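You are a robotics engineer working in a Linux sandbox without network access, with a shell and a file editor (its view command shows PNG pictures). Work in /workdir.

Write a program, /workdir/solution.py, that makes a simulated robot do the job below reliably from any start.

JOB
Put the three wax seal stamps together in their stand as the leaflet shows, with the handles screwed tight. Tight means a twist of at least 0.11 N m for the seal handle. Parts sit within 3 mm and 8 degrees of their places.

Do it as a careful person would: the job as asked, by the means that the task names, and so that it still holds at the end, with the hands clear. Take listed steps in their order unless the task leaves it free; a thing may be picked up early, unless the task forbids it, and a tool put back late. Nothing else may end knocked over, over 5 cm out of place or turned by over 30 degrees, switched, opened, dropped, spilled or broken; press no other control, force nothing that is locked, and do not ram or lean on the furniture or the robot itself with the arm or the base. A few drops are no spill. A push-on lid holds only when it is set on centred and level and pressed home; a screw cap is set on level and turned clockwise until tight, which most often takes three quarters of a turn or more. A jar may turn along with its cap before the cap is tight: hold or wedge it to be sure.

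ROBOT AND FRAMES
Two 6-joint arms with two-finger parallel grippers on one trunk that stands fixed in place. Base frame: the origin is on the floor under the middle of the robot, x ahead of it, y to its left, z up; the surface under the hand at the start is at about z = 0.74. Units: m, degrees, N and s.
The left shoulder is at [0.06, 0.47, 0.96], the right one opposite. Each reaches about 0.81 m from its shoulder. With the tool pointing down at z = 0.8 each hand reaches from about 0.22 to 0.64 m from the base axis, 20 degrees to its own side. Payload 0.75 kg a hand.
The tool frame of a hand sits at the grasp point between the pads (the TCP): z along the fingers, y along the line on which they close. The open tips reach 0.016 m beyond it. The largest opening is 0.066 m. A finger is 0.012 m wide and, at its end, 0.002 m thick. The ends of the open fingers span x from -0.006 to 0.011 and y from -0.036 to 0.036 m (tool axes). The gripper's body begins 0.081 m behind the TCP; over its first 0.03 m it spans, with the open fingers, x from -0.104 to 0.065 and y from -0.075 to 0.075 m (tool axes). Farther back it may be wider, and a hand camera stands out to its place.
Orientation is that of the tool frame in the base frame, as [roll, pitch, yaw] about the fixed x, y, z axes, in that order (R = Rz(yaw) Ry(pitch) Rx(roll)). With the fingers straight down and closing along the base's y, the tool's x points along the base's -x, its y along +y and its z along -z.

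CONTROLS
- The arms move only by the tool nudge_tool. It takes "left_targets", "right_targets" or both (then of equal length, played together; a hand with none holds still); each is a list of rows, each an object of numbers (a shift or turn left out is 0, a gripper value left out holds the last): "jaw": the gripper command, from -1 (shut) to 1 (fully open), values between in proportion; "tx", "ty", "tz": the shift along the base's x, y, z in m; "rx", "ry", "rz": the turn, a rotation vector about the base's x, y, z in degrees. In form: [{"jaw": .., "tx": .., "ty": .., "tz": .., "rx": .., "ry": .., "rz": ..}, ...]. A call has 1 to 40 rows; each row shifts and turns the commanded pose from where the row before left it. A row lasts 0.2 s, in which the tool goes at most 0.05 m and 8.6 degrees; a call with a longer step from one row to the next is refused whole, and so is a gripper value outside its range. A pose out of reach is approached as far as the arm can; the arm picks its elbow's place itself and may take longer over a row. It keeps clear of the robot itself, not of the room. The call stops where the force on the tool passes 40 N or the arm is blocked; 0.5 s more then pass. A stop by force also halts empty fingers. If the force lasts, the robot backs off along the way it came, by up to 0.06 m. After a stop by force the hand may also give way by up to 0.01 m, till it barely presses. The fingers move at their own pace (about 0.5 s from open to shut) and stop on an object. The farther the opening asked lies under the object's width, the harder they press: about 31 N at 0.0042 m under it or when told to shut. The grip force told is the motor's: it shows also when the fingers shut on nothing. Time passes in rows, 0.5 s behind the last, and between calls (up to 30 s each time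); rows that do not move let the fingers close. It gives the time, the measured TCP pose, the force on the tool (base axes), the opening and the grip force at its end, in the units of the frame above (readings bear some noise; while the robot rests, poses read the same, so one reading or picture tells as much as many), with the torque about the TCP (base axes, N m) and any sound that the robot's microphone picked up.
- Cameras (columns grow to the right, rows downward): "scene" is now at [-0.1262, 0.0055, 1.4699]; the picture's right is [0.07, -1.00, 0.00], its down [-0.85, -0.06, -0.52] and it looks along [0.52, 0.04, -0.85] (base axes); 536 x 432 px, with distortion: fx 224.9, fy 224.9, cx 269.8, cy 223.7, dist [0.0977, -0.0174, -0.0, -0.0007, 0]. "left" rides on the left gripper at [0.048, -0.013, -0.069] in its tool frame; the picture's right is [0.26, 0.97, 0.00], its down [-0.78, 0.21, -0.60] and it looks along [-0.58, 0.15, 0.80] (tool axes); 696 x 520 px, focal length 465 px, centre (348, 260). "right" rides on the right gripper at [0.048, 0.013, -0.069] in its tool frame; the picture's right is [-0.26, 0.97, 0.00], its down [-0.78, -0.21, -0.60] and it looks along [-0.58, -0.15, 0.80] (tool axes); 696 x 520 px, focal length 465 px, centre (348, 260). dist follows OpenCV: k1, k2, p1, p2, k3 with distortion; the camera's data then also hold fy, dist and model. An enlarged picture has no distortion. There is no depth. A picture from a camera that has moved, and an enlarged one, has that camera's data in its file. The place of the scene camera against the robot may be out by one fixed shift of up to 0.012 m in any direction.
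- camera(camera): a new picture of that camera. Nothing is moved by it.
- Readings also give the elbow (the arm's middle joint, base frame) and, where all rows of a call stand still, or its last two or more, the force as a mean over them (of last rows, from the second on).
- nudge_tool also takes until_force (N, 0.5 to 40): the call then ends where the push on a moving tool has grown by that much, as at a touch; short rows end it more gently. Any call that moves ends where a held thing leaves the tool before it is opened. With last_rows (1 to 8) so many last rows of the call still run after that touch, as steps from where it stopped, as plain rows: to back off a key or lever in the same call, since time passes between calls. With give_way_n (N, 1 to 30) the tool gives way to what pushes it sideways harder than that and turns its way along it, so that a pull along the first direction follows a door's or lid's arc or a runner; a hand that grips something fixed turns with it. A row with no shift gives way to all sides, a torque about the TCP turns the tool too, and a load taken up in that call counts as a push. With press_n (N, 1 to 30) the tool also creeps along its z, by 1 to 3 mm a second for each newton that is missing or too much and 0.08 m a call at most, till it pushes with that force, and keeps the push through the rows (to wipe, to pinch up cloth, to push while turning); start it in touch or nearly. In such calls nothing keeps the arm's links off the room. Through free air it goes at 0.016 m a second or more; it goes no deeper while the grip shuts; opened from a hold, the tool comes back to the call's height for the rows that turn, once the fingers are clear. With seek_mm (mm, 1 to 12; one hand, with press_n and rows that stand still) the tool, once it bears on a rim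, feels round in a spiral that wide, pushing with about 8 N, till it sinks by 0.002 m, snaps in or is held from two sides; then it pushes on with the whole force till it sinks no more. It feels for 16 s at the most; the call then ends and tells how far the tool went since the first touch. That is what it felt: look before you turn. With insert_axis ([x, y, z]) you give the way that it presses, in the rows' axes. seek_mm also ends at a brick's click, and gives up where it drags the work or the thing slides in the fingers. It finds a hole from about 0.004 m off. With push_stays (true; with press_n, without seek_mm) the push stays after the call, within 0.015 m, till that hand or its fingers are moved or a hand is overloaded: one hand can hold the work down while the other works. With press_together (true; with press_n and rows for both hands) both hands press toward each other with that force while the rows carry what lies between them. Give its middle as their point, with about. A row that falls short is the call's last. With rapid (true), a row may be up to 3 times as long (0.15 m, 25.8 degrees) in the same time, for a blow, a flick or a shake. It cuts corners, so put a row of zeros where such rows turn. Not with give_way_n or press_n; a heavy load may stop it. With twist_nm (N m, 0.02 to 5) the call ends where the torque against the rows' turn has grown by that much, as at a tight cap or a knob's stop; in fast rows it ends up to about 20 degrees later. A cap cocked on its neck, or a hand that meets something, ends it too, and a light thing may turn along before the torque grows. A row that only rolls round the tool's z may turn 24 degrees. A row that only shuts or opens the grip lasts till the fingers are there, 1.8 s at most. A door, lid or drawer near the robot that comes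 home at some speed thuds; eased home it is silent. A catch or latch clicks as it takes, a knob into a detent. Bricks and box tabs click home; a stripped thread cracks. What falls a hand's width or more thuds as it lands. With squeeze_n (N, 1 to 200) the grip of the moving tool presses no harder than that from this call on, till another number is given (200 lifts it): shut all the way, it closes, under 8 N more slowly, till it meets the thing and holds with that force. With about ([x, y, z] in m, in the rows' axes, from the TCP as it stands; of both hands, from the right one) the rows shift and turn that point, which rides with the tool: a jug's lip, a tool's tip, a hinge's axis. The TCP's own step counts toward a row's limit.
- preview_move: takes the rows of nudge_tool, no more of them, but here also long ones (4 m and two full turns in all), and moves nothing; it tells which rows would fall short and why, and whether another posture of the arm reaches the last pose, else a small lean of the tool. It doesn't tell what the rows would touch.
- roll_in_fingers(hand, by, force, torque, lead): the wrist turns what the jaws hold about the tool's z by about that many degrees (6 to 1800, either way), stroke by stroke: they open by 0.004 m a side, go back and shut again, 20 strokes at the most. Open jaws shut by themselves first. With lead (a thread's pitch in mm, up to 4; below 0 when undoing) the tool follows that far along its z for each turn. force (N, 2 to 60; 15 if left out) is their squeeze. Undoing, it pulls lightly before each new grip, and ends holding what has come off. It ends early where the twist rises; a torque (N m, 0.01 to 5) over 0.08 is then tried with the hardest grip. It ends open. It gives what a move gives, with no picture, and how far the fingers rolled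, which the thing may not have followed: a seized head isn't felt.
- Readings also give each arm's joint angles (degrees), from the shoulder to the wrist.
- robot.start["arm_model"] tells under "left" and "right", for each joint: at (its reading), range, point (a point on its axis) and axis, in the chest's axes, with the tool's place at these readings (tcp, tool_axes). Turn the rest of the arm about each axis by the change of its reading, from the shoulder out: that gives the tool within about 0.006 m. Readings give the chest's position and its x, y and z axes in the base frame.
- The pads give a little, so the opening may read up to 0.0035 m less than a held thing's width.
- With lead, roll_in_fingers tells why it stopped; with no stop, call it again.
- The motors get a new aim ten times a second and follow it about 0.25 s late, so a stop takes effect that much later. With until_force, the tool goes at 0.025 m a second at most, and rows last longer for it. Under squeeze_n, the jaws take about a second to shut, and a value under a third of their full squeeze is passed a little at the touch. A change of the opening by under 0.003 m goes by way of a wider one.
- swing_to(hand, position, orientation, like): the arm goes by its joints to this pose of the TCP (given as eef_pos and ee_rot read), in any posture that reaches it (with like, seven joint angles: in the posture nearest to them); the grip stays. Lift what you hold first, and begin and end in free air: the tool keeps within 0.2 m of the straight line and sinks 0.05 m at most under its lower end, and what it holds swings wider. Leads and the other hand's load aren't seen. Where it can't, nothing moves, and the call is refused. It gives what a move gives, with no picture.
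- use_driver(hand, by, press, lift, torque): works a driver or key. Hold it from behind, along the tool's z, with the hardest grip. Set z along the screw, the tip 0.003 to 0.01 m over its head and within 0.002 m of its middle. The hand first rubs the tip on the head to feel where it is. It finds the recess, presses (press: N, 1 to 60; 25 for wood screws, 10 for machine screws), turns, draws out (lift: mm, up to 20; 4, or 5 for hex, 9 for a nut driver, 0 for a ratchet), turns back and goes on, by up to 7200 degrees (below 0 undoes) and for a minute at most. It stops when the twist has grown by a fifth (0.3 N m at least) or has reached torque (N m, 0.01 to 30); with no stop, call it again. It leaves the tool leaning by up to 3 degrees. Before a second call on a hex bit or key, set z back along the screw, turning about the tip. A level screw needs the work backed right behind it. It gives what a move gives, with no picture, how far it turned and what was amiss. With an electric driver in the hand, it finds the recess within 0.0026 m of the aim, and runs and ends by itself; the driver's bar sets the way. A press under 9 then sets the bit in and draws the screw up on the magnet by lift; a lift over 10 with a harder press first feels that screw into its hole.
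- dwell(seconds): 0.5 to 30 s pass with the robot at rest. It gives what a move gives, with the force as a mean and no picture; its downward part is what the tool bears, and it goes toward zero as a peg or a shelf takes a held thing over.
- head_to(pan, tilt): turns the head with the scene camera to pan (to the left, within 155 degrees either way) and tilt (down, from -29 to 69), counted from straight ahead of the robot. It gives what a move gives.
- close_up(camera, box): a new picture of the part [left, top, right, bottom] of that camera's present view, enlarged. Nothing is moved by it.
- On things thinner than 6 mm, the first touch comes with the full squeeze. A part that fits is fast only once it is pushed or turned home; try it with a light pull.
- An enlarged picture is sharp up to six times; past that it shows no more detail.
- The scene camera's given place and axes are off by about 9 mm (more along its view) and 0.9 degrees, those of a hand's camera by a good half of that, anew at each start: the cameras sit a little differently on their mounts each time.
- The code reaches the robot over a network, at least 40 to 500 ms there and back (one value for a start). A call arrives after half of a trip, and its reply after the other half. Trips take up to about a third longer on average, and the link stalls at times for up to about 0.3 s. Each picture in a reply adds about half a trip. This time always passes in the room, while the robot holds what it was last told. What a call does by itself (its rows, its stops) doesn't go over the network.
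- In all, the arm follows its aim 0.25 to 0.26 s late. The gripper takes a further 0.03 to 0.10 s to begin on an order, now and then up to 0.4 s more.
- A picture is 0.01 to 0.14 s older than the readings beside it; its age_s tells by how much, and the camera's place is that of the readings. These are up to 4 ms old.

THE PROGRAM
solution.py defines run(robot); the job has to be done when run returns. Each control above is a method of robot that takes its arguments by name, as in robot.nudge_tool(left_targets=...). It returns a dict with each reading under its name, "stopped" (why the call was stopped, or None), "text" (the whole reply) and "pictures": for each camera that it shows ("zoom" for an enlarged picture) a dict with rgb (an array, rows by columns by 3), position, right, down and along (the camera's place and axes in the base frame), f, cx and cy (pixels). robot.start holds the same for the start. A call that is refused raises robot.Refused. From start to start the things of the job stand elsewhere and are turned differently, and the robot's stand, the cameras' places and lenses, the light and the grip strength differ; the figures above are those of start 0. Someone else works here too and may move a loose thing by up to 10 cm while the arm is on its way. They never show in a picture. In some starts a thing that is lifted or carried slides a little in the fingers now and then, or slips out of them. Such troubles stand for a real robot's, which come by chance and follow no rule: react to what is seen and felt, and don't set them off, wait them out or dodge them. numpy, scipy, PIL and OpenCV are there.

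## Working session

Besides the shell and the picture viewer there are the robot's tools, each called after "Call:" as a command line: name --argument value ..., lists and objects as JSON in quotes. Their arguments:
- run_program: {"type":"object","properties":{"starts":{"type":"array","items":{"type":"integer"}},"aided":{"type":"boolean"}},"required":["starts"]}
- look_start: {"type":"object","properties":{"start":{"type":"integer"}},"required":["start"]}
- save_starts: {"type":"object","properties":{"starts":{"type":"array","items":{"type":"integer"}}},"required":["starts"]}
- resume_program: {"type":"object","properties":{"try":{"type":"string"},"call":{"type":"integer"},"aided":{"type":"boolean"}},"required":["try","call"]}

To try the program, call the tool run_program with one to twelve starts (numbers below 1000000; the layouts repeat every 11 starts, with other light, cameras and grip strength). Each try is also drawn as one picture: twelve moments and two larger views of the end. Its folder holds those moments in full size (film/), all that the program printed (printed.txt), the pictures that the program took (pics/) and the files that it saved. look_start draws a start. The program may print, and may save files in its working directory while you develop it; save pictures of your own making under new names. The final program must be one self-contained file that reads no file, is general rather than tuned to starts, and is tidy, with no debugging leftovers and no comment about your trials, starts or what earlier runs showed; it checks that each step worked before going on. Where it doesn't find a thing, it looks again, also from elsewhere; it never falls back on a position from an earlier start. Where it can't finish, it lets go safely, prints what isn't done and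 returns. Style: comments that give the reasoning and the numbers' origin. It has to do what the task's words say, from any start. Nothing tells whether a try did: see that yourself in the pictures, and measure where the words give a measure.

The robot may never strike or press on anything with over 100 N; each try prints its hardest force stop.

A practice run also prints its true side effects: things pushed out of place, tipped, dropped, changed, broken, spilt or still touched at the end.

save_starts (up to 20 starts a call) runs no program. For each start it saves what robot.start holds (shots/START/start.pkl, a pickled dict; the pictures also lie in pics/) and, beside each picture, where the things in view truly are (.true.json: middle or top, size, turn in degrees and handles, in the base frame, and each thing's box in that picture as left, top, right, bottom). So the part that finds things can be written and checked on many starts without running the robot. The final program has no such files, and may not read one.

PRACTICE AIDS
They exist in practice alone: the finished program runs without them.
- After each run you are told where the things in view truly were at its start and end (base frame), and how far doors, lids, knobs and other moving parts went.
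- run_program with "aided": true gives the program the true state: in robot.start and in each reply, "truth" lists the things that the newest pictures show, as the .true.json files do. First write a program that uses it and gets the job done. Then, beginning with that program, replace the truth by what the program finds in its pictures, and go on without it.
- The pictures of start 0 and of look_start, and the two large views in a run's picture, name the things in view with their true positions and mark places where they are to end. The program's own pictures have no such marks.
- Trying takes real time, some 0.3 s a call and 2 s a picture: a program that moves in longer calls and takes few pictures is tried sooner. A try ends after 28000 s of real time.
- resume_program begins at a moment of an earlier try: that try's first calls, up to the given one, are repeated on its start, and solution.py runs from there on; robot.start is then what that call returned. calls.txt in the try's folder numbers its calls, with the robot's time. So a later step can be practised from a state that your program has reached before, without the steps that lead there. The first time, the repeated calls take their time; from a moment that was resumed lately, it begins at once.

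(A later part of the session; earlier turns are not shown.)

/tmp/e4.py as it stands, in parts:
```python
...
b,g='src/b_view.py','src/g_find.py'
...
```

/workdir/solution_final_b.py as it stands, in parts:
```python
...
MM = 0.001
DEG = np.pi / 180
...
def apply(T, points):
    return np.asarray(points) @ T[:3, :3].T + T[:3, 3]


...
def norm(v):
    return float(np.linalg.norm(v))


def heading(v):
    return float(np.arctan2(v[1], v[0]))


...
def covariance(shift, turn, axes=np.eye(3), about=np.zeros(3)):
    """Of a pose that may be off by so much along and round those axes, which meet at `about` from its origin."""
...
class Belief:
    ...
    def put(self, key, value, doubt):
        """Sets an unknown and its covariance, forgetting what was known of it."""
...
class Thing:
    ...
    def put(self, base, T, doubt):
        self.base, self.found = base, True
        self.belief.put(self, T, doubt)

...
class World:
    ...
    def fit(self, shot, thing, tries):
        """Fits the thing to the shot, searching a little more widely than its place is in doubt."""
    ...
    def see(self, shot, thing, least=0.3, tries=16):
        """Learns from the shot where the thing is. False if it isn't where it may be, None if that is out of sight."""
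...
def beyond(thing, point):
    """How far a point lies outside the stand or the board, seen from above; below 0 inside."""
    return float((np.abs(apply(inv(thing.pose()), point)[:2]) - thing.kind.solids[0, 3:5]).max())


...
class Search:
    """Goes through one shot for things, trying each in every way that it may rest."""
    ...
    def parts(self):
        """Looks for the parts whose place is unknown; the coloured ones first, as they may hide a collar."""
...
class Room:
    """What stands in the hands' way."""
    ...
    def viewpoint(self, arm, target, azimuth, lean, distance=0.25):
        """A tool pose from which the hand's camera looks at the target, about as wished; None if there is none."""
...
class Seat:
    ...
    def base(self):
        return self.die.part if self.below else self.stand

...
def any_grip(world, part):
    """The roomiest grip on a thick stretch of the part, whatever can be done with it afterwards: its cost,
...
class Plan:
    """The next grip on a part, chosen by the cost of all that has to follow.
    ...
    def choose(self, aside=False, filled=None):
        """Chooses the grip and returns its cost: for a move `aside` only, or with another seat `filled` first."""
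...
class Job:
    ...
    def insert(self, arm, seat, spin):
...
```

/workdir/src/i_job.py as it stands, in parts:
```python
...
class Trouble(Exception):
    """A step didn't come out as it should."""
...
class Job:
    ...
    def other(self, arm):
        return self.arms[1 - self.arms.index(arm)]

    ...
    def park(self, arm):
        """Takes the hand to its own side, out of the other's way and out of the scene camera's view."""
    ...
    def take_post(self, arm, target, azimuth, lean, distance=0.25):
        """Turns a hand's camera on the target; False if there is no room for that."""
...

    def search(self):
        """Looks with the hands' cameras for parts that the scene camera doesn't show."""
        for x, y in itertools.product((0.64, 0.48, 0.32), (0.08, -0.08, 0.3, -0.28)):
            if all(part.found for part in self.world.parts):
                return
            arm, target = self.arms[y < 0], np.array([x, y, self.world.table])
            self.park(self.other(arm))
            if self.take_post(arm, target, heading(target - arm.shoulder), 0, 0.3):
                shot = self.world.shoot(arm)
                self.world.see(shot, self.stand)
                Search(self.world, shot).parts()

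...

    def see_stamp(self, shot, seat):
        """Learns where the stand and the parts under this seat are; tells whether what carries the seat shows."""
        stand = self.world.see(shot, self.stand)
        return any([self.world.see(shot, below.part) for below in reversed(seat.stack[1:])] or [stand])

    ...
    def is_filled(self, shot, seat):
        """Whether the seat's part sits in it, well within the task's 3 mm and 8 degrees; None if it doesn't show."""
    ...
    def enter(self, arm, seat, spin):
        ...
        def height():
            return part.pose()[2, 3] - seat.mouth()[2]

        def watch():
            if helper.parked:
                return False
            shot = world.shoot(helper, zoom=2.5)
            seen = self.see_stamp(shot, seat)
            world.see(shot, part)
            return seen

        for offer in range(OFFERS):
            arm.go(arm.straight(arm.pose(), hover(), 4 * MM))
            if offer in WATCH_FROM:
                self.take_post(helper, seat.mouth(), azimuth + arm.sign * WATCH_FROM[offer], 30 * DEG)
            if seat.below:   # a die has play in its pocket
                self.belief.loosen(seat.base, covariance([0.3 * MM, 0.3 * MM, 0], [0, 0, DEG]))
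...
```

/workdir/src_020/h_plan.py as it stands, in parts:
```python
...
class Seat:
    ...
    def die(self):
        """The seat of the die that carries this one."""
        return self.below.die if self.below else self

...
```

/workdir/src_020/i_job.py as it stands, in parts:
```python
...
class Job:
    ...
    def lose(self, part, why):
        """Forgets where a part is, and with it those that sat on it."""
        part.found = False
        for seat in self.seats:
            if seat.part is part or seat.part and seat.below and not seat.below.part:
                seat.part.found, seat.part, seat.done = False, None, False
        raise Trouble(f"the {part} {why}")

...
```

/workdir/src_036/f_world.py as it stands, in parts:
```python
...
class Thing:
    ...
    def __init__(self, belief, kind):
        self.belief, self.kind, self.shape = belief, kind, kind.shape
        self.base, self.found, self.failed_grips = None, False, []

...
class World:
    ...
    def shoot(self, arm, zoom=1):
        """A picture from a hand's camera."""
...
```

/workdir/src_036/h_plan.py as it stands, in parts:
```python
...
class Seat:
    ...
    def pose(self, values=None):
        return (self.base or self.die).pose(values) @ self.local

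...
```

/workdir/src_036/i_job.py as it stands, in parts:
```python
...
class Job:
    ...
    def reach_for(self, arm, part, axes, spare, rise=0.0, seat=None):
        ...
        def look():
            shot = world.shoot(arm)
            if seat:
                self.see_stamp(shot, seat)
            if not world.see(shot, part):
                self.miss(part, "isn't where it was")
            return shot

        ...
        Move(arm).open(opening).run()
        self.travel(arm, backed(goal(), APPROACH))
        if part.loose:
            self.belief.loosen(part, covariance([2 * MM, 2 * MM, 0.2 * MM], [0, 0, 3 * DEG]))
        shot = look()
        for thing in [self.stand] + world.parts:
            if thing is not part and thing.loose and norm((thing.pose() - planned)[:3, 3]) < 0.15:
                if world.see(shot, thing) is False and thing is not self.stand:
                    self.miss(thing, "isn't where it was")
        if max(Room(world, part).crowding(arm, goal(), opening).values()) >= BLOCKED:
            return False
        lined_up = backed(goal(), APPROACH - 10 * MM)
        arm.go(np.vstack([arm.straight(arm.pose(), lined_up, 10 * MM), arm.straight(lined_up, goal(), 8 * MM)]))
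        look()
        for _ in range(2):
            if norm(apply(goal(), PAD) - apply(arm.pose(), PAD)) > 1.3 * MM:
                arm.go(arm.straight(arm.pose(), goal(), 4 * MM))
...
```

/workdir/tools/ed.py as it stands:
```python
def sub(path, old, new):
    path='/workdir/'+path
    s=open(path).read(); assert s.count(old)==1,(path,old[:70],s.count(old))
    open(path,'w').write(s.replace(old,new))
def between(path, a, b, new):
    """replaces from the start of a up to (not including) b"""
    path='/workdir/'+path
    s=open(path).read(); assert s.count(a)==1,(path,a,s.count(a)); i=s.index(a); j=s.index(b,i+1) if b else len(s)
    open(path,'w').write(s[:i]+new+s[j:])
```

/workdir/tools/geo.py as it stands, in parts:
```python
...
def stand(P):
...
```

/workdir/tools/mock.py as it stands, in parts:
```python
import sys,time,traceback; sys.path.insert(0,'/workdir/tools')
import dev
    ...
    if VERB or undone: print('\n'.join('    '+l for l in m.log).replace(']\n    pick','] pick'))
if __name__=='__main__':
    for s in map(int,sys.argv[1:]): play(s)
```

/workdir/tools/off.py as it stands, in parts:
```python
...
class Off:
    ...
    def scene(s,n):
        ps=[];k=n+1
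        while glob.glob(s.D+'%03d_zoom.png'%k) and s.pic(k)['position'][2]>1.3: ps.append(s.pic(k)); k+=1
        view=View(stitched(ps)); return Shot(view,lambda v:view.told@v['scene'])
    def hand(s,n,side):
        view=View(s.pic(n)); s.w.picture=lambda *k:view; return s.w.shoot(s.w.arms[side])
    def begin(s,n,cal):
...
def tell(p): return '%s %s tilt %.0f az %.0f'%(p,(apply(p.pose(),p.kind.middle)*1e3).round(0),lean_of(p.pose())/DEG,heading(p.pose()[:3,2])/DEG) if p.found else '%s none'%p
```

View /tmp/m.png

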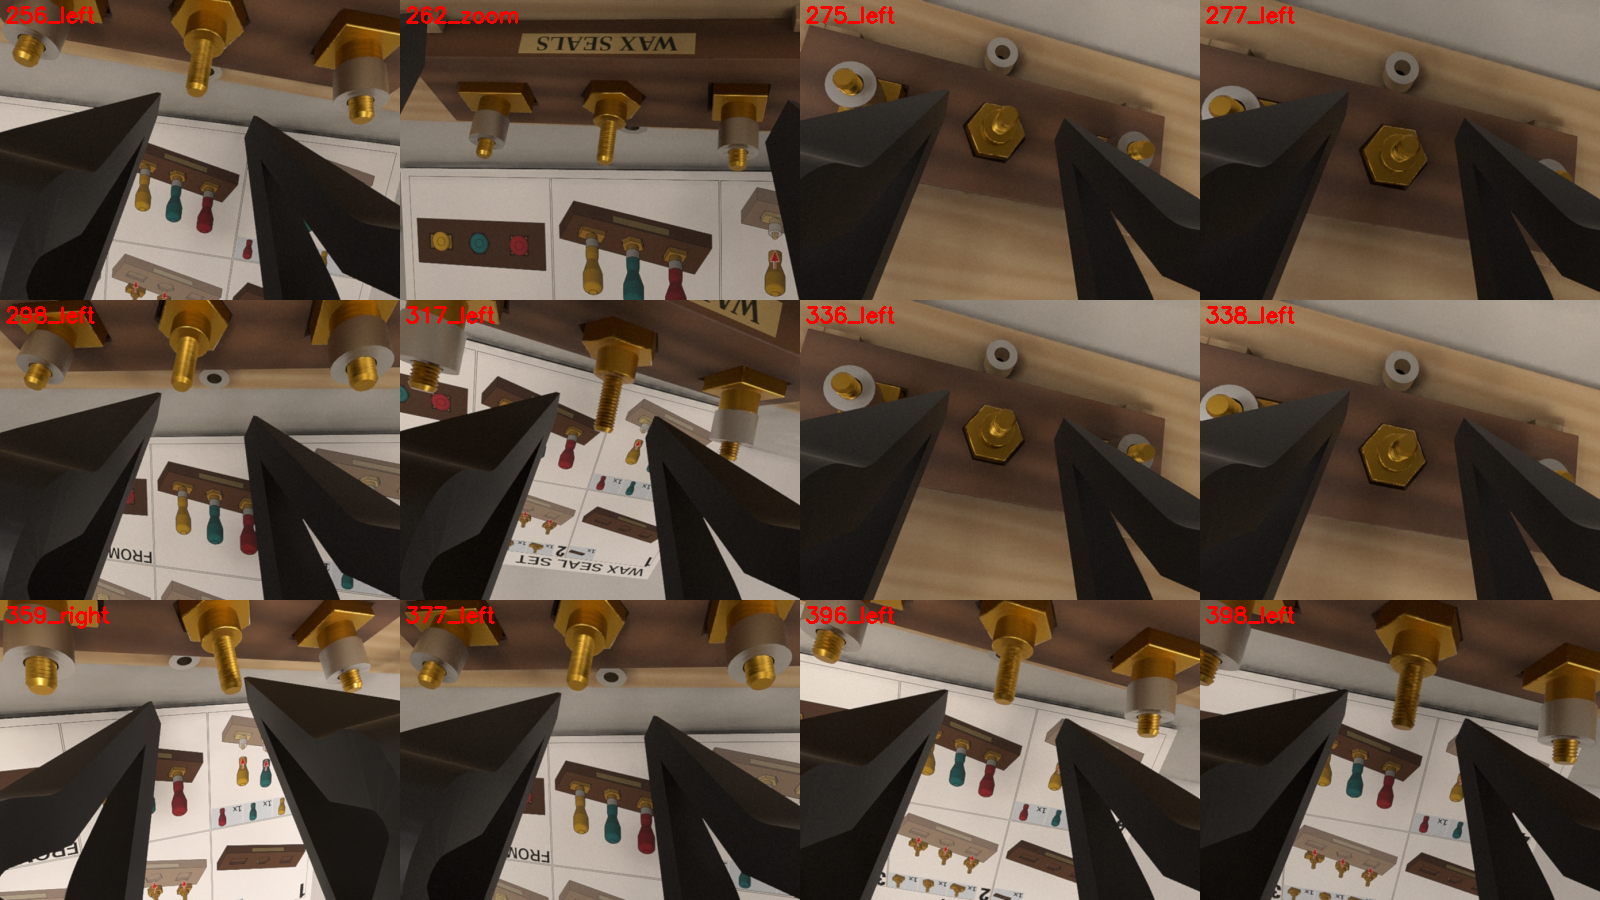

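View /tmp/m2.png

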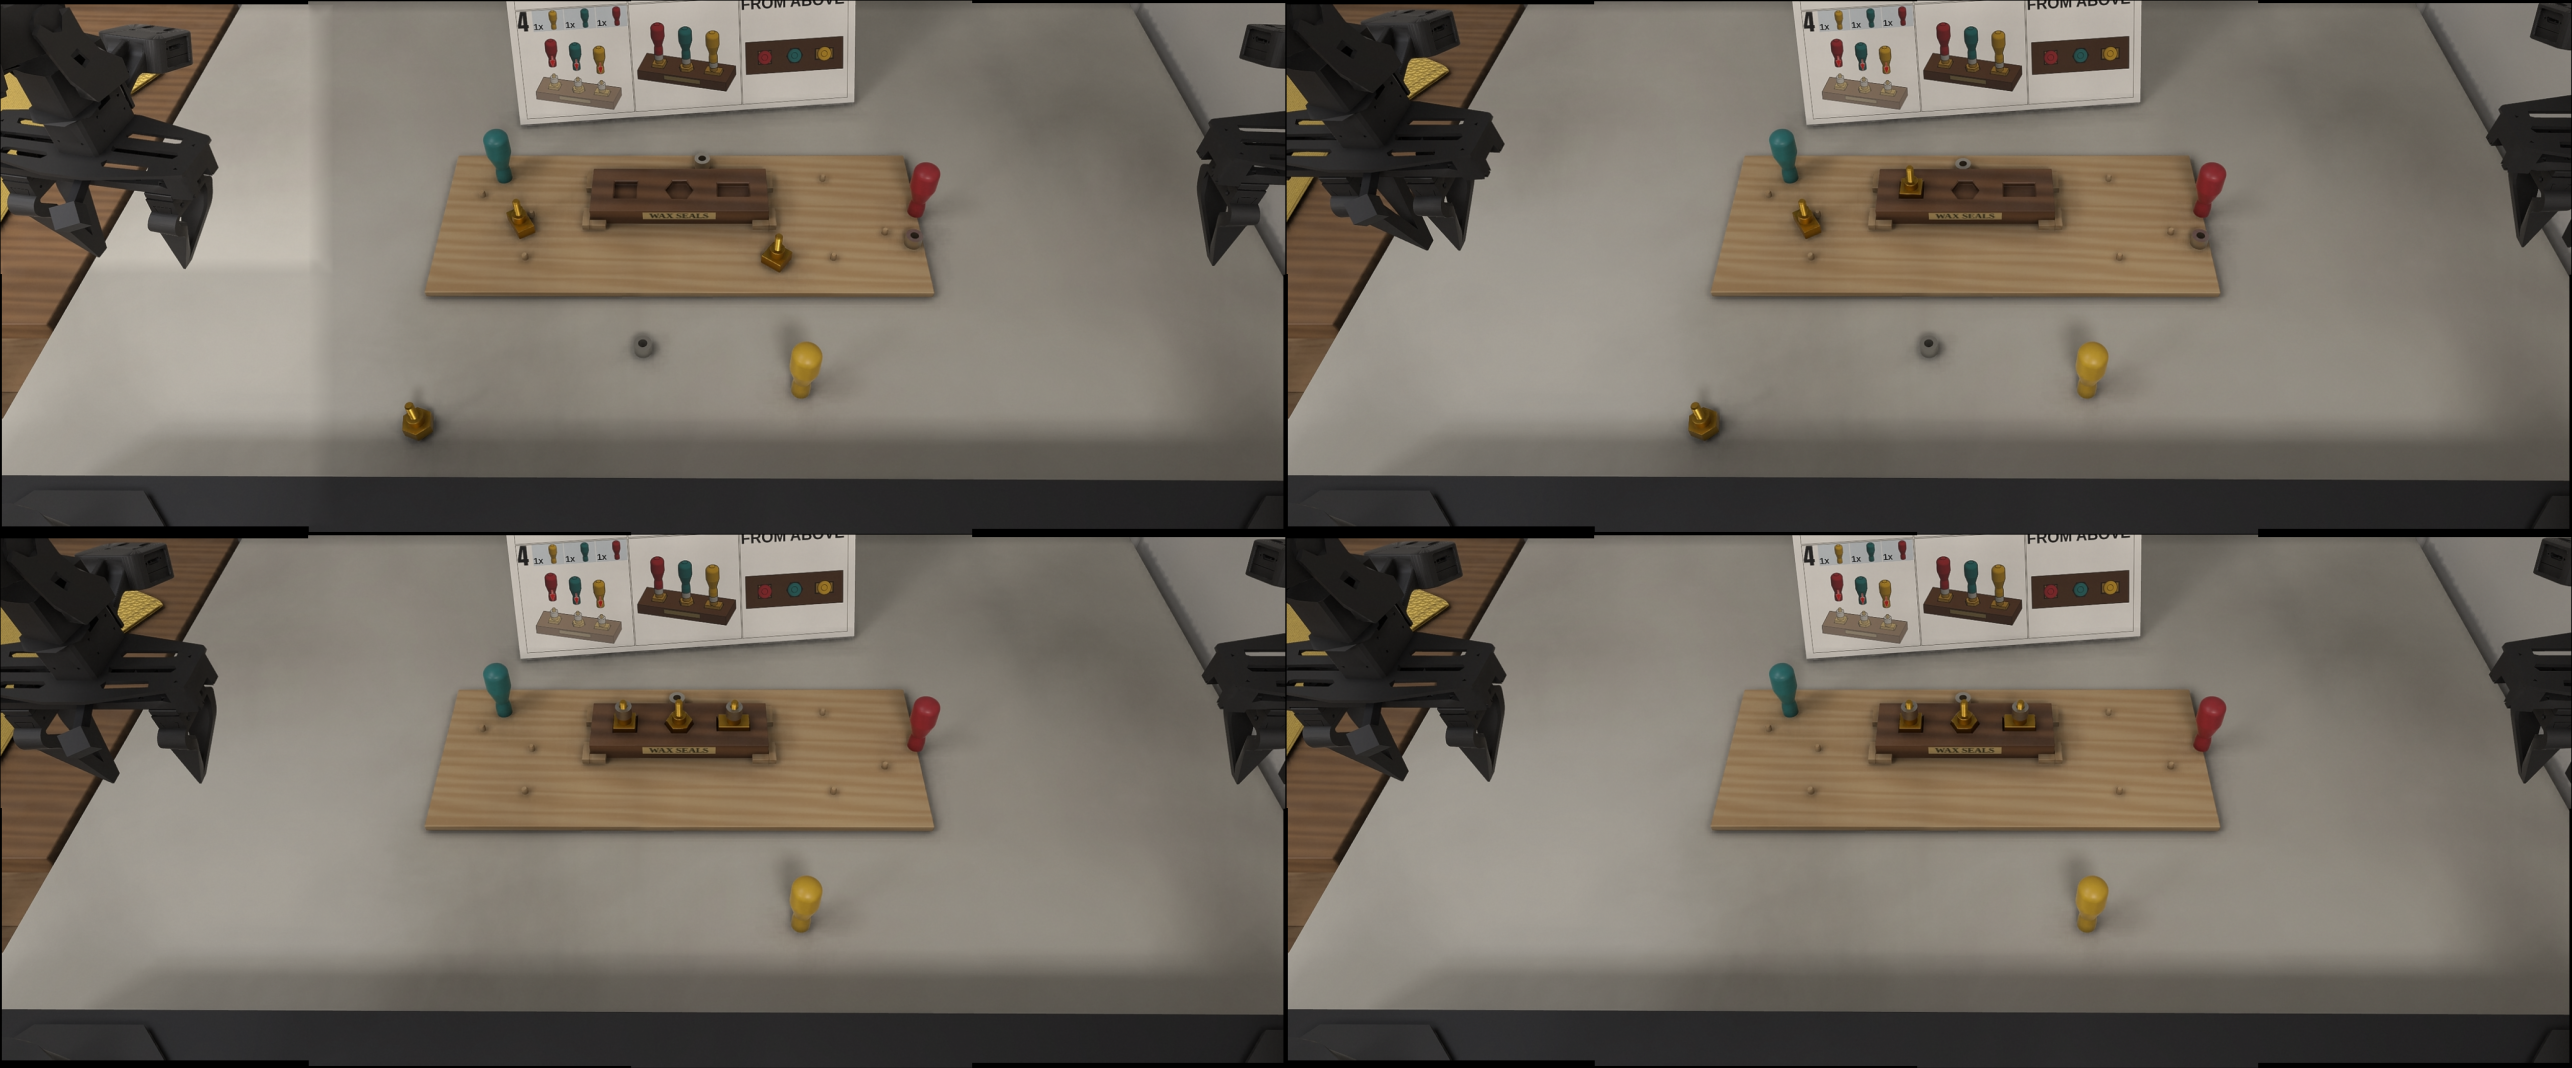

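```bash
cd /workdir && cat > /tmp/o209.py <<'E'
import sys; sys.path.insert(0,'/workdir/tools')
from off import *
import copy
def fresh():
    o=Off('039_start209',209); o.begin(5,[(16,18,22,25),(29,31,35,39)]); w=o.w; job=o.job
    c=max(w.collars,key=lambda c:c.pose()[0,3]); others=[x for x in w.collars if x is not c]
    return o,w,job,c,others
def fill(job,parts):
    for seat,part in zip(job.seats,parts):
        seat.part=part; seat.done=True; part.put(seat.base,seat.local,covariance(.7*MM,3*DEG if part.kind.period else DEG))
if __name__=='__main__':
    o,w,job,c,others=fresh(); print('stand',w.stand.pose()[:3,3],w.table)
    fill(job,[w.dies[0]]); c.found=False; Search(w,o.scene(86)).parts(); print(86,tell(c))
    fill(job,[w.dies[0],w.dies[2],w.dies[1]]+others)
    o.width=.03
    sh=o.hand(256,0); print(256,'see',w.see(sh,c),tell(c))
    for n in (264,287,306,325,348):
        c.found=False; sh=o.scene(n); w.see(sh,w.stand); Search(w,sh).parts(); print(n,tell(c))
    for n,side in ((275,0),(277,0),(256,0),(298,0),(317,0),(359,1),(377,0)):
        sh=o.hand(n,side); r=w.see(sh,w.stand); c.found=False; Search(w,sh).parts(); print(n,'near search',r,tell(c))
        c.put(None,pose(p=(.580,.026,.009)),covariance([2*MM,2*MM,.3*MM],[.3*DEG,.3*DEG,1])); f=w.fit(sh,c,16); print('     at the true place: sup %.2f n %d sur %.1f'%(f.support,f.count,f.surprise))
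E
cd tools && python3 /tmp/o209.py | grep -v ^cal; cat ../src/h_plan.py
```

```text
stand [0.53 0.02 0.75] 0.7392092731508012
86 collar [559.  26. 777.] tilt 0 az 1
256 see False collar [559.  26. 777.] tilt 0 az 1
264 collar [558.  25. 777.] tilt 0 az -34
287 collar [558.  25. 777.] tilt 0 az -27
306 collar [558.  25. 777.] tilt 0 az -30
325 collar [558.  25. 777.] tilt 0 az -27
348 collar [558.  25. 777.] tilt 0 az -26
275 near search True collar [580.  27. 755.] tilt 0 az 129
     at the true place: sup 0.76 n 90 sur 0.7
277 near search True collar [580.  27. 755.] tilt 0 az 116
     at the true place: sup 0.72 n 104 sur 0.5
256 near search True collar none
     at the true place: sup 0.45 n 22 sur 0.3
298 near search True collar none
     at the true place: sup 0.57 n 63 sur 0.3
317 near search True collar [523. -20. 779.] tilt 87 az -93
     at the true place: sup 0.00 n 0 sur 0.0
359 near search True collar [660.  35. 745.] tilt 0 az -178
     at the true place: sup 0.59 n 51 sur 0.4
377 near search True collar none
     at the true place: sup 0.58 n 62 sur 0.7


# ---------------------------------------------------------------- room for the hand

PAD = np.array([3, 0, 11]) * MM   # the middle of the fingers' pads, in the tool frame
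APPROACH = 45 * MM                # how far the open hand comes and goes along its fingers
SPARE = 16 * MM                   # how much wider than a part the fingers open where there is room

# The stand lies beyond the reach of a hand that points straight down, so the hand leans. All its
# poses are taken from this grid of azimuths and leans, in which the fingers close level.
STEP = 7.5 * DEG
AZIMUTHS = np.arange(48) * STEP
LEANS = np.arange(-55, 76, 5) * DEG
GRID = leaning(AZIMUTHS[:, None], LEANS)

# Costs are in points: 1 is a mild drawback, as of a joint near its limit or a near miss.
TRANSFER = 3.0   # for setting a part down and picking it up again
BLOCKED = 6.0    # for a loose part that has to be moved away first
# Ways to take hold: how much wider than the part the fingers open, how far above the best place, and the cost.
HOLDS = [(SPARE, 0, 0), (7 * MM, 0, 1.5), (7 * MM, 2.5 * MM, 2.5), (7 * MM, 5 * MM, 4.0)]


def gripping(point, axes=GRID):
    return pose(axes, point - axes @ PAD)


def hand_balls(arm, opening):
    """The hand as balls in the tool frame: middle, radius, and the gap that is comfortable there."""
    balls = [(x, y, -95, 16) for x in (-14, 14) for y in np.linspace(-62, 62, 7)]   # the fingers' rail
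    balls += [(54, -14.5 * arm.sign, -78, 13), (36, -13 * arm.sign, -88, 8),        # the camera on its stalk
              (-85, 0, -115, 30), (-50, 0, -115, 22),                               # the block opposite
              (0, 0, -125, 40), (0, 0, -165, 42), (0, 0, -200, 50)]                 # motor and wrist
    sections = np.array([(-81, -27, 27, 0, 42), (-60, -29, 23, 4, 36),              # a finger: z, and its x and y spans
                         (-25, -16.6, 16.4, 4, 20.4), (16.8, -1.7, 8.3, 0, 1.6)])
    for z in (16.8, 11, 4, -4, -13, -25, -37, -49, -61, -72):
        x0, x1, y0, y1 = (np.interp(z, sections[:, 0], column) for column in sections.T[1:])
        skin = [(x, y1) for x in np.linspace(x0, x1, int((x1 - x0) / 9) + 2)]
        skin += itertools.product((x0, x1), (y0, (y0 + y1) / 2))
        balls += [(x, side * (y + opening / MM / 2), z, 0) for x, y in skin for side in (1, -1)]
    balls = np.array(balls) * MM
    # The fingertips' place is known best, as the camera watches them.
    return np.c_[balls, np.minimum(2 * MM + 0.12 * np.linalg.norm(balls[:, :3] - PAD, axis=1), 15 * MM)]


def sweeps(costs):
    """From the costs round a ring of azimuths (last axis), by how many steps the hand can turn clockwise."""
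    able = np.array([np.roll(costs < 3, k, -1) for k in range(17)])
    return np.logical_and.accumulate(able).sum(0) - 1


class Room:
    """What stands in the hands' way."""

    def __init__(self, world, without=None):
        self.table = world.table
        self.obstacles = {thing: (thing.kind.solids, thing.pose()) for thing in world.things
                          if thing is not without and thing.base not in world.arms}
        self.obstacles["robot"] = np.array([slab(420, 2000, 0, 830)]), np.eye(4)   # as far as it keeps its arms off
        self.movable = [part for part in world.parts if part.loose]

    def add_hand(self, arm):
        """Adds the other hand, with the room that it needs to draw back."""
        self.obstacles[arm] = np.array([slab(70, 110, -80, 20), slab(175, 155, -195, -65, at=(-20, 0)),
                                        slab(100, 100, -295, -150)]), arm.pose()
        return self

    def leeway(self, tools, balls):
        """For each obstacle and tool pose, the least gap as a share of the comfortable one, at most 1."""
        flat = tools.reshape(-1, 4, 4)
        points = balls[:, :3] @ flat[:, :3, :3].swapaxes(1, 2) + flat[:, None, :3, 3]
        radius, comfort = balls[:, 3], balls[:, 4]
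        shares = {"table": ((points[..., 2] - self.table - radius) / comfort).min(1)}
        low, high = points.min(0) - (radius + comfort)[:, None], points.max(0) + (radius + comfort)[:, None]
        for owner, (solids, T) in self.obstacles.items():
            for solid in solids:
                middle, extent = apply(T, solid[:3]), np.abs(T[:3, :3]) @ solid[3:6]
                near = ((low < middle + extent) & (high > middle - extent)).all(1)
                if near.any():
                    x, y, z = np.moveaxis(np.abs((points[:, near] - middle) @ T[:3, :3]) - solid[3:6], -1, 0)
                    beside = np.hypot((x + solid[6]).clip(0), (y + solid[6]).clip(0)) - solid[6]
                    gap = np.hypot(beside.clip(0), z.clip(0)) - radius[near]
                    shares[owner] = np.minimum(shares.get(owner, 1), (gap / comfort[near]).min(1))
        return {owner: share.clip(0, 1).reshape(tools.shape[:-2]) for owner, share in shares.items()}

    def crowding(self, arm, tools, opening, approach=APPROACH):
        """What each obstacle adds to the cost of coming to these tool poses."""
        way = backed(tools[..., None, :, :], approach * np.array([[0], [0.5], [1]]))
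        least = {owner: share.min(-1) for owner, share in self.leeway(way, hand_balls(arm, opening)).items()}
        return {owner: np.where(share > 0.2, 4 * (1 - share) ** 2, BLOCKED if owner in self.movable else np.inf)
                for owner, share in least.items()}

    def costs(self, arm, tools, opening, approach=APPROACH):
        """The cost of coming to each tool pose along the fingers, and of rising from it."""
        cost = np.array(arm.strain(tools) + 0.2 * arm.strain(backed(tools, approach))
                        + 0.2 * arm.strain(arm.raised(tools, approach)))
        able = np.isfinite(cost)
        if able.any():
            cost[able] += sum(self.crowding(arm, tools[able], opening, approach).values())
        return cost

    def route(self, arm, goal):
        """Legs up, across and down to the goal, as low as clears everything by 2 cm: what slips falls less."""
        balls = hand_balls(arm, arm.width)[:, :4]
        if arm.load:
            points = np.unique((apply(arm.load.local, arm.load.shape.points) / (5 * MM)).round(), axis=0) * 5 * MM
            balls = np.vstack([balls, np.c_[points, np.zeros(len(points))]])
        balls = np.c_[balls, np.full(len(balls), 20 * MM)]
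        start, routes = arm.pose(), []
        for height in max(start[2, 3], goal[2, 3]) + np.arange(16) * 15 * MM:
            a, b = (inverse(arm.shoulder, arm.raised(T, height - T[2, 3])).clip(*Arm.RANGE) for T in (start, goal))
            way = forward(arm.shoulder, np.linspace(a, b, 2 * len(arm.between(a, b)) + 1))
            routes.append((min(share.min() for share in self.leeway(way, balls).values()), a, b))
            if routes[-1][0] == 1:
                break
        _, a, b = max(routes, key=lambda route: route[0])
        corners = [inverse(arm.shoulder, start), a, b, inverse(arm.shoulder, goal)]
        return [arm.between(a, b) for a, b in zip(corners, corners[1:]) if np.abs(a - b).max() > 0.1 * DEG]

    def viewpoint(self, arm, target, azimuth, lean, distance=0.25):
        """A tool pose from which the hand's camera looks at the target, about as wished; None if there is none."""
        tools = pose(GRID, target - GRID @ apply(arm.told_mount, UP * distance))
        cost = (self.costs(arm, tools, OPENING, 0) + (wrap(AZIMUTHS[:, None] - azimuth) / (25 * DEG)) ** 2
                + ((LEANS - lean) / (20 * DEG)) ** 2)
        balls = hand_balls(arm, OPENING)
        balls[:, 4] = 30 * MM
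        able = np.isfinite(cost)
        if able.any():
            cost[able] += np.where(np.min(list(self.leeway(tools[able], balls).values()), 0) < 1, np.inf, 0)
        return tools[cheapest(cost)] if np.isfinite(cost.min()) else None

    def spots(self, avoid):
        """A few free places on the table between the robot and the board, where both arms work at ease."""
        places = np.array([(x, y, self.table) for x in np.arange(0.27, 0.42, 0.02)
                           for y in np.arange(-0.3, 0.31, 0.02)])
        worth = -2 * np.abs(places[:, 1])
        for owner, share in self.leeway(pose(p=places), np.array([[0, 0, 5 * MM, 0, 0.1]])).items():
            if owner != "table":
                worth -= np.where(share < 0.45, np.inf, 2 * (1 - share) ** 2)
        for point in avoid:
            worth[np.linalg.norm((places - point)[:, :2], axis=1) < 0.14] -= 10
        spots = []
        while len(spots) < 5 and np.isfinite(worth.max()):
            spots.append(places[worth.argmax()])
            worth[np.linalg.norm(places - spots[-1], axis=1) < 0.07] = -np.inf
        return np.array(spots)


def cheapest(costs):
    return np.unravel_index(np.argmin(costs), costs.shape)


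# ---------------------------------------------------------------- planning a part's way to its seat

class Seat:
    """A part's place in the finished set: `local` on its base, which the part meets `entry` above there."""

    def __init__(self, parts, stand, below, local, entry, threaded=False):
        self.parts, self.kind, self.stand, self.below = parts, parts[0].kind, stand, below
        self.local, self.entry, self.threaded = pose(p=local), entry, threaded
        self.part, self.done, self.tries = None, False, 0
        self.turned = 0.0   # how far a handle has been screwed
        self.stack = [self] + (below.stack if below else [])   # this seat and those under it
        self.die = self.stack[-1]

    @property
    def base(self):
        return self.die.part if self.below else self.stand

    def pose(self, values=None):
        return (self.base or self.die).pose(values) @ self.local

    def mouth(self):
        return apply(self.pose(), UP * self.entry)


def grip_point(kind, T, height=None):
    """Where the pads meet a part; on a lying one, high enough to keep the fingertips off the ground."""
    point = apply(T, UP * (height or kind.grip))
    point[2] = max(point[2], apply(T, kind.shape.points)[:, 2].min() + 10 * MM)
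    return point


def shunned(part, arm, axes):
    """The cost of grips that lie within some 15 degrees of one that has failed."""
    return sum(2 * np.exp(10 * (np.sum(axes * failed, (-2, -1)) - 3)) for by, failed in part.failed_grips if by is arm)


def any_grip(world, part):
    """The roomiest grip on a thick stretch of the part, whatever can be done with it afterwards: its cost,
    the arm, the tool's axes, the opening, how far up the part's axis it is, and how far above that."""
    around, beside, T, grips = Room(world), Room(world, part), part.pose(), []
    askew = (2 * GRID[..., 1] @ T[:3, 2]) ** 2   # 1 for fingers that close 30 degrees off square
    for arm, solid in itertools.product(world.arms, part.kind.solids[:2]):   # all but a die's stud
        height, width = solid[2], 2 * solid[3:5].max()
        for rise in np.arange(0, width / 3, 4 * MM):   # the fingertips still reach to its middle
            tools = gripping(grip_point(part.kind, T, height) + UP * rise)
            closing = askew + shunned(part, arm, GRID) + beside.costs(arm, tools, width, 0)
            closing += rise / (2 * MM) + 3 * (width < 17 * MM)   # at a die's boss, its base may be in the way
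            for spare, risk in ((1.5 * SPARE, 0), (SPARE, 1), (SPARE / 2, 3)):
                costs = closing + risk + around.costs(arm, tools, width + spare)
                grips.append((costs.min(), arm, GRID[cheapest(costs)], width + spare, height, rise))
    return min(grips, key=lambda grip: grip[0])


class Plan:
    """The next grip on a part, chosen by the cost of all that has to follow.

    The lean of the fingers against the part's axis stays while it is held. Where no one grip suits
    both its present place and its seat, it is stood on a free spot and gripped again. A lying part is
    stood up by a change of lean, after being laid down nearer if that is needed.
    Tables of costs are indexed by spot, arm, azimuth and lean.
    """

    def __init__(self, world, part, seat, avoid=()):
        self.part, self.kind, self.seat, self.arms = part, part.kind, seat, world.arms
        self.room = Room(world, part)
        self.spots = self.room.spots([seat.pose()[:3, 3], *avoid])
        self.period = max(1, round(self.kind.period / STEP))
        T = part.pose()
        self.upright, self.lying = lean_of(T) < 5 * DEG, lean_of(T) > 60 * DEG
        self.first = heading(T[:3, 0] if self.upright else -T[:3, 2])   # the part's own azimuths count from here
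        self.axis = rz(-self.first) @ T[:3, 2]
        self.sway = 0 if self.upright else self.kind.sway
        self.arm, self.axes, self.spare, self.rise, self.direct = None, None, SPARE, 0, False

        seating = self.table(seat.pose(), heading(seat.pose()[:3, 0]))
        seating += self.cramped(seating.swapaxes(1, 2)).swapaxes(1, 2)
        self.seating = seating.reshape(2, -1, self.period, len(LEANS)).min(1)[:, np.arange(48) % self.period]
        upright = np.array([self.table(pose(p=spot)) for spot in self.spots])
        self.from_upright = TRANSFER + np.stack(
            [(np.roll(upright, -yaw, 2) + self.seating).min((1, 2, 3)) for yaw in range(48)], 1)
        self.standing = (upright.min(2) + self.from_upright.min(1)[:, None, None]).min(0)
        self.staging = self.standing_up(self.axis)
        if self.lying:
            self.rest = self.kind.resting(rz(-self.first) @ T[:3, :3])
            lying = np.array([self.table(shifted(self.rest, spot)) for spot in self.spots])
            self.from_lying = TRANSFER + np.stack([(lying + self.askew(axis) + self.standing_up(axis)).min((1, 2, 3))
                                                   for axis in rz(AZIMUTHS) @ self.axis], 1)
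            along, against = ((np.roll(lying, -side, 2) + self.from_lying[:, None, :, None]).min((0, 2))[:, None]
                              for side in (0, 24))
            self.staging = np.minimum(self.staging, np.where(np.cos(AZIMUTHS[:, None]) > 0, along, against))

    def choose(self, aside=False, filled=None):
        """Chooses the grip and returns its cost: for a move `aside` only, or with another seat `filled` first."""
        self.direct = self.upright and not aside
        if filled:
            self.room.obstacles[filled] = filled.kind.solids, filled.pose()
        later = self.askew(self.axis) + (np.minimum(self.staging, self.seating) if self.direct else self.staging)
        for k, arm in enumerate(self.arms):
            later[k] += shunned(self.part, arm, rz(self.first) @ GRID)
        best = np.inf
        for spare, rise, cost in HOLDS[:-1] if self.lying else HOLDS:   # the last would pinch a lying part's very top
            if cost + later.min() < best:
                costs = self.table(self.part.pose(), self.first, spare, rise) + cost + later
                arm, azimuth, lean = cheapest(costs)
                if costs.min() < best:
                    best, self.arm, self.axes = costs.min(), self.arms[arm], rz(self.first) @ GRID[azimuth, lean]
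                    self.spare, self.rise = spare, rise
        self.room.obstacles.pop(filled, None)
        return best

    def table(self, T, first=0.0, spare=SPARE, rise=0.0):
        """The cost of each arm's grips on the part at T. At a middling lean the camera sees most."""
        tools = gripping(grip_point(self.kind, T) + UP * rise, rz(first) @ GRID)
        costs = np.array([self.room.costs(arm, tools, self.kind.width + spare) for arm in self.arms])
        return costs + ((LEANS - 25 * DEG) / (50 * DEG)) ** 2

    def cramped(self, ring):
        """The cost of too little room to start a handle on its thread."""
        return np.interp(sweeps(ring) * STEP / DEG, (30, 45, 90), (20, 2, 0)) * self.seat.threaded

    @staticmethod
    def slant(axis):
        """Each grip's lean against a part's axis."""
        return wrap(LEANS + np.arctan2(axis[0] * np.cos(AZIMUTHS) + axis[1] * np.sin(AZIMUTHS), axis[2])[:, None])

    def askew(self, axis):
        """The cost of fingers that don't close square to the axis, or that meet a die's base."""
        off = np.abs(GRID[..., 1] @ axis)   # the sine, which is near enough to the angle
        able = (off < 25 * DEG) & (np.abs(self.slant(axis)) < self.kind.slant)
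        return np.where(able, (off / (10 * DEG)) ** 2, np.inf)

    def standing_up(self, axis):
        """The cost that follows each grip if the part is stood on a spot, if need be a little tilted."""
        tilt = (self.slant(axis)[..., None] - LEANS) / max(self.sway, 2.6 * DEG)
        cost = (self.standing[:, None, None] + np.where(np.abs(tilt) <= 1, tilt ** 2 * (self.sway > 0), np.inf)).min(-1)
        return np.where(np.abs(GRID[..., 1] @ axis) < np.sin(8 * DEG), cost, np.inf)

    def grip(self):
        return gripping(grip_point(self.kind, self.part.pose()) + UP * self.rise, self.axes)

    def destination(self, local):
        """For the part held at `local`: where to put it, and whether that is its seat; None if nowhere."""
        yaws, options = pose(rz(AZIMUTHS), self.spots[:, None]), []
        for share in (0, -0.5, 0.5, -1, 1) if self.sway else (0,):
            tilted = self.kind.resting(rot(local[1, :3] * share * self.sway))
            options.append((yaws @ tilted, self.from_upright + share ** 2))
        if self.lying:
            options.append((yaws @ self.rest, self.from_lying))
        if self.direct:
            options.append((self.seat.pose() @ pose(rz(AZIMUTHS[::self.period])), 0))
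        best = np.inf, None, False
        for targets, later in options:
            cost, seated = self.room.costs(self.arm, targets @ inv(local), self.kind.width + SPARE), targets.ndim == 3
            cost += self.cramped(cost) if seated else np.minimum(later, 100)
            if cost.min() < best[0]:
                best = cost.min(), targets[cheapest(cost)], seated
        return best[1:]

    def blockers(self):
        """The loose parts in the way of the grip, or of putting the part down."""
        grip = self.grip()
        local = inv(grip) @ self.part.pose()
        target = self.destination(local)[0]
        stations = [(grip, self.spare)] + ([] if target is None else [(target @ inv(local), SPARE)])
        crowds = [self.room.crowding(self.arm, tool, self.kind.width + spare) for tool, spare in stations]
        return [owner for crowd in crowds for owner, cost in crowd.items() if cost == BLOCKED]
```

```bash
cd /workdir && rm -rf src_039 && cp -r src src_039 && cp src_036/i_job.py src/i_job.py && python3 - <<'E'
import sys; sys.path.insert(0,'tools')
from ed import *
J='src/i_job.py'
between(J,'    def search(self):','    def see_stamp(self, shot, seat):','''    def look_down(self, target, lose=None):
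        """Looks for lost parts with a hand's camera from straight above, where nothing hides behind the stand.
        The camera looks 35 degrees aside of the fingers, so they lean that far, away from the shoulder."""
        for arm in sorted(self.arms, key=lambda arm: norm(target - arm.shoulder)):
            self.park(self.other(arm))
            if self.take_post(arm, target, heading(arm.shoulder - target), -35 * DEG):
                shot = self.world.shoot(arm)
                self.world.see(shot, self.stand)
                if lose:
                    lose.found = False
                return Search(self.world, shot).parts()

    def search(self):
        """Looks with the hands' cameras for parts that the scene camera doesn't show, or may have misjudged:
        from there a collar that lies can pass for one that stands, and one behind the stand for one on top."""
        parts = self.world.parts
        doubted = [part for part in parts if part.loose and (part.missed or beyond(self.stand, part.pose()[:3, 3]) < 0)]
        for part in doubted:
            self.look_down(apply(part.pose(), part.kind.middle), lose=part)
        for x, y in itertools.product((0.64, 0.48, 0.32), (0.08, -0.08, 0.3, -0.28)):
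            if not all(part.found for part in parts):
                self.look_down(np.array([x, y, self.world.table]))
        for part in doubted:   # if it shows nowhere else, the scene camera has the last word
            part.found, part.missed = True, False

    def miss(self, part, why):
        """A loose part's place is forgotten; one in a seat or a hand will be looked into."""
        part.found, part.missed = not part.loose, True
        raise Trouble(f"the {part} {why}")

''')
sub(J,'''self.miss(part, "isn't where it was")''','''self.miss(part, "doesn't show as expected")''')
sub(J,'''self.miss(thing, "isn't where it was")''','''self.miss(thing, "doesn't show as expected")''')
sub(J,'''            shot = world.shoot(helper, zoom=2.5)
            seen = self.see_stamp(shot, seat)
            world.see(shot, part)
            return seen
''','''            shot = world.shoot(helper, zoom=2.5)
            # A handle that rests on the stud's tip may drop and catch the thread just before it is lifted.
            # The die then hangs on it, and the next offer has to aim at where the die belongs.
            lifted = offer and seat.threaded and self.is_filled(shot, seat.die) is False
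            seen = self.see_stamp(shot, seat)
            world.see(shot, part)
            if lifted and height() < -depth:
                seat.base.put(self.stand, seat.die.local, covariance(0.5 * MM, [DEG, DEG, 3 * DEG]))
            return seen
''')
sub('src/f_world.py','''        self.base, self.found, self.failed_grips = None, False, []''','''        self.base, self.found, self.missed, self.failed_grips = None, False, False, []''')
E
sed -n '/def look_down/,/def see_stamp/p' src/i_job.py | head -50; grep -c "def see_stamp" src/i_job.py; cat tools/ed.py
cat > /tmp/t1.py <<'E'
import sys; sys.path.insert(0,'/workdir/tools'); sys.path.insert(0,'/tmp')
from o209 import *
o,w,job,c,others=fresh(); fill(job,[w.dies[0],w.dies[2],w.dies[1]]+others)
print('off-vertical angle of the view, nearest arm (other arm)')
for x in (.26,.34,.48,.58,.64,.7,.75):
    row=[]
    for y in (.42,.3,.15,.03,-.08,-.28,-.38):
        t=np.array([x,y,w.table]); s=''
        for arm in sorted(w.arms,key=lambda a:norm(t-a.shoulder)):
            room=Room(w); tool=None
            for d in (.25,.32):
                if tool is None: tool=room.viewpoint(arm,t,heading(arm.shoulder-t),-35*DEG,d)
            if tool is not None:
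                C=tool@arm.told_mount; s+='%3.0f/%4.0f'%(np.arccos(-C[2,2])/DEG,heading(C[:3,2])/DEG); break
            s+='-'
        row.append(s)
    print(x,' '.join('%10s'%r for r in row))
c.put(None,pose(p=(.580,.026,.009)),covariance(MM,DEG))
seat=job.seats[5]; p=Plan(w,c,seat); print('plan',p.choose(),p.arm and p.arm.name,p.spare,p.rise, p.axes is not None and p.axes[:,2]); g=any_grip(w,c); print('any',g[0],g[1].name,g[2][:,2],g[3:])
E
cd tools && python3 /tmp/t1.py | grep -v ^cal
```

```text
    def look_down(self, target, lose=None):
        """Looks for lost parts with a hand's camera from straight above, where nothing hides behind the stand.
        The camera looks 35 degrees aside of the fingers, so they lean that far, away from the shoulder."""
        for arm in sorted(self.arms, key=lambda arm: norm(target - arm.shoulder)):
            self.park(self.other(arm))
            if self.take_post(arm, target, heading(arm.shoulder - target), -35 * DEG):
                shot = self.world.shoot(arm)
                self.world.see(shot, self.stand)
                if lose:
                    lose.found = False
                return Search(self.world, shot).parts()

    def search(self):
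        """Looks with the hands' cameras for parts that the scene camera doesn't show, or may have misjudged:
        from there a collar that lies can pass for one that stands, and one behind the stand for one on top."""
        parts = self.world.parts
        doubted = [part for part in parts if part.loose and (part.missed or beyond(self.stand, part.pose()[:3, 3]) < 0)]
        for part in doubted:
            self.look_down(apply(part.pose(), part.kind.middle), lose=part)
        for x, y in itertools.product((0.64, 0.48, 0.32), (0.08, -0.08, 0.3, -0.28)):
            if not all(part.found for part in parts):
                self.look_down(np.array([x, y, self.world.table]))
        for part in doubted:   # if it shows nowhere else, the scene camera has the last word
            part.found, part.missed = True, False

    def miss(self, part, why):
        """A loose part's place is forgotten; one in a seat or a hand will be looked into."""
        part.found, part.missed = not part.loose, True
        raise Trouble(f"the {part} {why}")

    def see_stamp(self, shot, seat):
1
def sub(path, old, new):
    path='/workdir/'+path
    s=open(path).read(); assert s.count(old)==1,(path,old[:70],s.count(old))
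    open(path,'w').write(s.replace(old,new))
def between(path, a, b, new):
    """replaces from the start of a up to (not including) b"""
    path='/workdir/'+path
    s=open(path).read(); assert s.count(a)==1,(path,a,s.count(a)); i=s.index(a); j=s.index(b,i+1) if b else len(s)
    open(path,'w').write(s[:i]+new+s[j:])
off-vertical angle of the view, nearest arm (other arm)
0.26    18/-180     9/-154    10/-147     9/-177     9/ 177     9/ 155    14/-175
0.34     9/-124    10/-117     9/-162     9/-169     9/ 170    13/  96    10/ 101
0.48    11/-145    11/-160     9/-147    10/-124    10/ 124     9/ 140     9/ 125
0.58     9/-117     9/-124    10/-109    10/-117    10/ 109     9/ 125     9/ 117
0.64    10/ -87    10/ -94    10/ -79    13/ -66    13/  88    10/  94    10/  86
0.7    10/ -79    10/ -64    13/ -59    21/ -40    17/  47    10/  94    10/  86
0.75    10/ -57    13/ -44    21/ -25    66/ -35    21/  40    13/  66    13/  66
plan inf None 0.016 0 False
any inf left [-0.82  0.   -0.57] (np.float64(0.042), np.float64(0.006500000000000001), np.float64(0.0))
```

```bash
cd /workdir && cat > /tmp/t2.py <<'E'
import sys; sys.path.insert(0,'/workdir/tools'); sys.path.insert(0,'/tmp')
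from o209 import *
for label,n in (('one die',1),('3 dies',3),('3 dies 2 collars',5)):
    o,w,job,c,others=fresh(); fill(job,([w.dies[0],w.dies[2],w.dies[1]]+others)[:n]); S=w.stand.local
    print(label,'stand',w.stand.pose()[:3,3],'| rows: gap mm; columns: y; plan aside / any_grip')
    for gap in (2,6,9,14,22):
        row=[]
        for y in (.09,.06,.03,.005,-.03):
            c.put(None,pose(p=apply(S,(.032+.009+gap*MM,y,0))),covariance(MM,DEG))
            row.append('%5.1f/%5.1f'%(Plan(w,c,job.seats[5]).choose(aside=True),any_grip(w,c)[0]))
        print('%3d'%gap,'  '.join(row),flush=True)
E
cd tools && time python3 /tmp/t2.py | grep -v ^cal; sed -n 1,50p ../src/e_arm.py
```

```text
one die stand [0.53 0.02 0.75] | rows: gap mm; columns: y; plan aside / any_grip
  2   inf/  inf    inf/  inf    inf/  inf    inf/  inf    inf/  inf
  6   8.7/  4.4    9.7/  7.4   13.2/ 18.7    inf/  inf    inf/  inf
  9   5.4/  2.4    7.0/  4.5   11.6/ 13.9   15.5/ 20.1    inf/  inf
 14   4.9/  1.6    5.9/  2.5    9.8/  7.6   11.5/ 16.8    inf/  inf
 22   5.0/  1.3    5.5/  2.0    7.5/  2.9    8.7/  5.1    9.8/  6.7
3 dies stand [0.53 0.02 0.75] | rows: gap mm; columns: y; plan aside / any_grip
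  2   inf/  inf    inf/  inf    inf/  inf    inf/  inf    inf/  inf
  6   8.7/  4.4    9.7/  7.5   16.0/ 23.3    inf/  inf    inf/  inf
  9   5.4/  2.4    7.4/  5.9   13.7/ 18.7   16.2/ 21.4    inf/  inf
 14   4.9/  1.6    5.9/  3.2   10.9/ 12.4   15.8/  inf    inf/  inf
 22   5.0/  1.3    5.5/  2.3    8.7/  6.7   11.1/  8.8   10.5/  9.4
3 dies 2 collars stand [0.53 0.02 0.75] | rows: gap mm; columns: y; plan aside / any_grip
  2   inf/  inf    inf/  inf    inf/  inf    inf/  inf    inf/  inf
  6   8.6/  4.4    9.6/  8.1   16.0/ 23.5    inf/  inf    inf/  inf
  9   5.2/  2.4    7.3/  5.9   13.6/ 18.7   18.4/  inf    inf/  inf
 14   4.7/  1.6    5.8/  3.2   10.9/ 12.4   18.1/  inf    inf/  inf
 22   4.9/  1.3    5.4/  2.3    9.1/  7.2   11.1/  8.8   11.8/ 11.9


# ---------------------------------------------------------------- the arms
# Link lengths and joint ranges are those of robot.start["arm_model"]. The joints are counted here as
# azimuth, shoulder, elbow, and the wrist's roll, pitch and roll.

UPPER_ARM, FOREARM, WRIST_TO_TCP = np.hypot(0.3, 0.06), 0.3, 0.1997
CRANK = np.arctan2(0.06, 0.3)
DOWN = np.diag([-1.0, 1.0, -1.0])
OPENING = 66 * MM


def forward(shoulder, q):
    q = np.moveaxis(q, -1, 0)
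    azimuth, forearm = rz(q[0]), ry(q[1] + q[2])
    wrist = azimuth @ (UPPER_ARM * ry(q[1] + CRANK) + FOREARM * forearm)
    R = azimuth @ forearm @ rz(q[3]) @ ry(q[4]) @ rz(q[5])
    return pose(R, shoulder + wrist[..., 2] + WRIST_TO_TCP * R[..., 2])


def inverse(shoulder, T):
    """Joint angles for a tool pose; for one out of reach, those of the stretched arm."""
    x, y, z = np.moveaxis(backed(T, WRIST_TO_TCP)[..., :3, 3] - shoulder, -1, 0)
    d = np.sqrt(x ** 2 + y ** 2 + z ** 2).clip(0.05, UPPER_ARM + FOREARM - 1e-6)
    azimuth, polar = np.arctan2(y, x), np.arctan2(np.hypot(x, y), z)
    upper = polar - np.arccos((UPPER_ARM ** 2 + d ** 2 - FOREARM ** 2) / (2 * UPPER_ARM * d))
    fore = polar + np.arccos((FOREARM ** 2 + d ** 2 - UPPER_ARM ** 2) / (2 * FOREARM * d))
    M = np.moveaxis(ry(-fore) @ rz(-azimuth) @ T[..., :3, :3], (-2, -1), (0, 1))
    return np.stack([azimuth, upper - CRANK, fore - upper + CRANK, np.arctan2(M[1, 2], M[0, 2]),
                     np.arccos(M[2, 2].clip(-1, 1)), np.arctan2(M[2, 1], -M[2, 0])], -1)


def leaning(azimuth, lean):
    """Tool axes with the fingers closing level and pointing down and, by `lean`, towards that azimuth."""
    return rz(azimuth) @ ry(-lean) @ DOWN


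def line(A, B, step, turn):
    """Poses from A (left out) to B, at most `step` and `turn` apart."""
    d = change(B, A)
    n = int(max(norm(d[:3]) / step, norm(d[3:]) / turn)) + 1
    return [nudged(A, d * k / n) for k in range(1, n + 1)]


class Halted(Exception):
    """A move was refused or cut short: by force, by the arm's reach, or as the held thing left the fingers."""


class Link:
    """The robot's controls, and its newest readings."""
real	2m2.015s
user	2m0.693s
sys	0m0.481s
```

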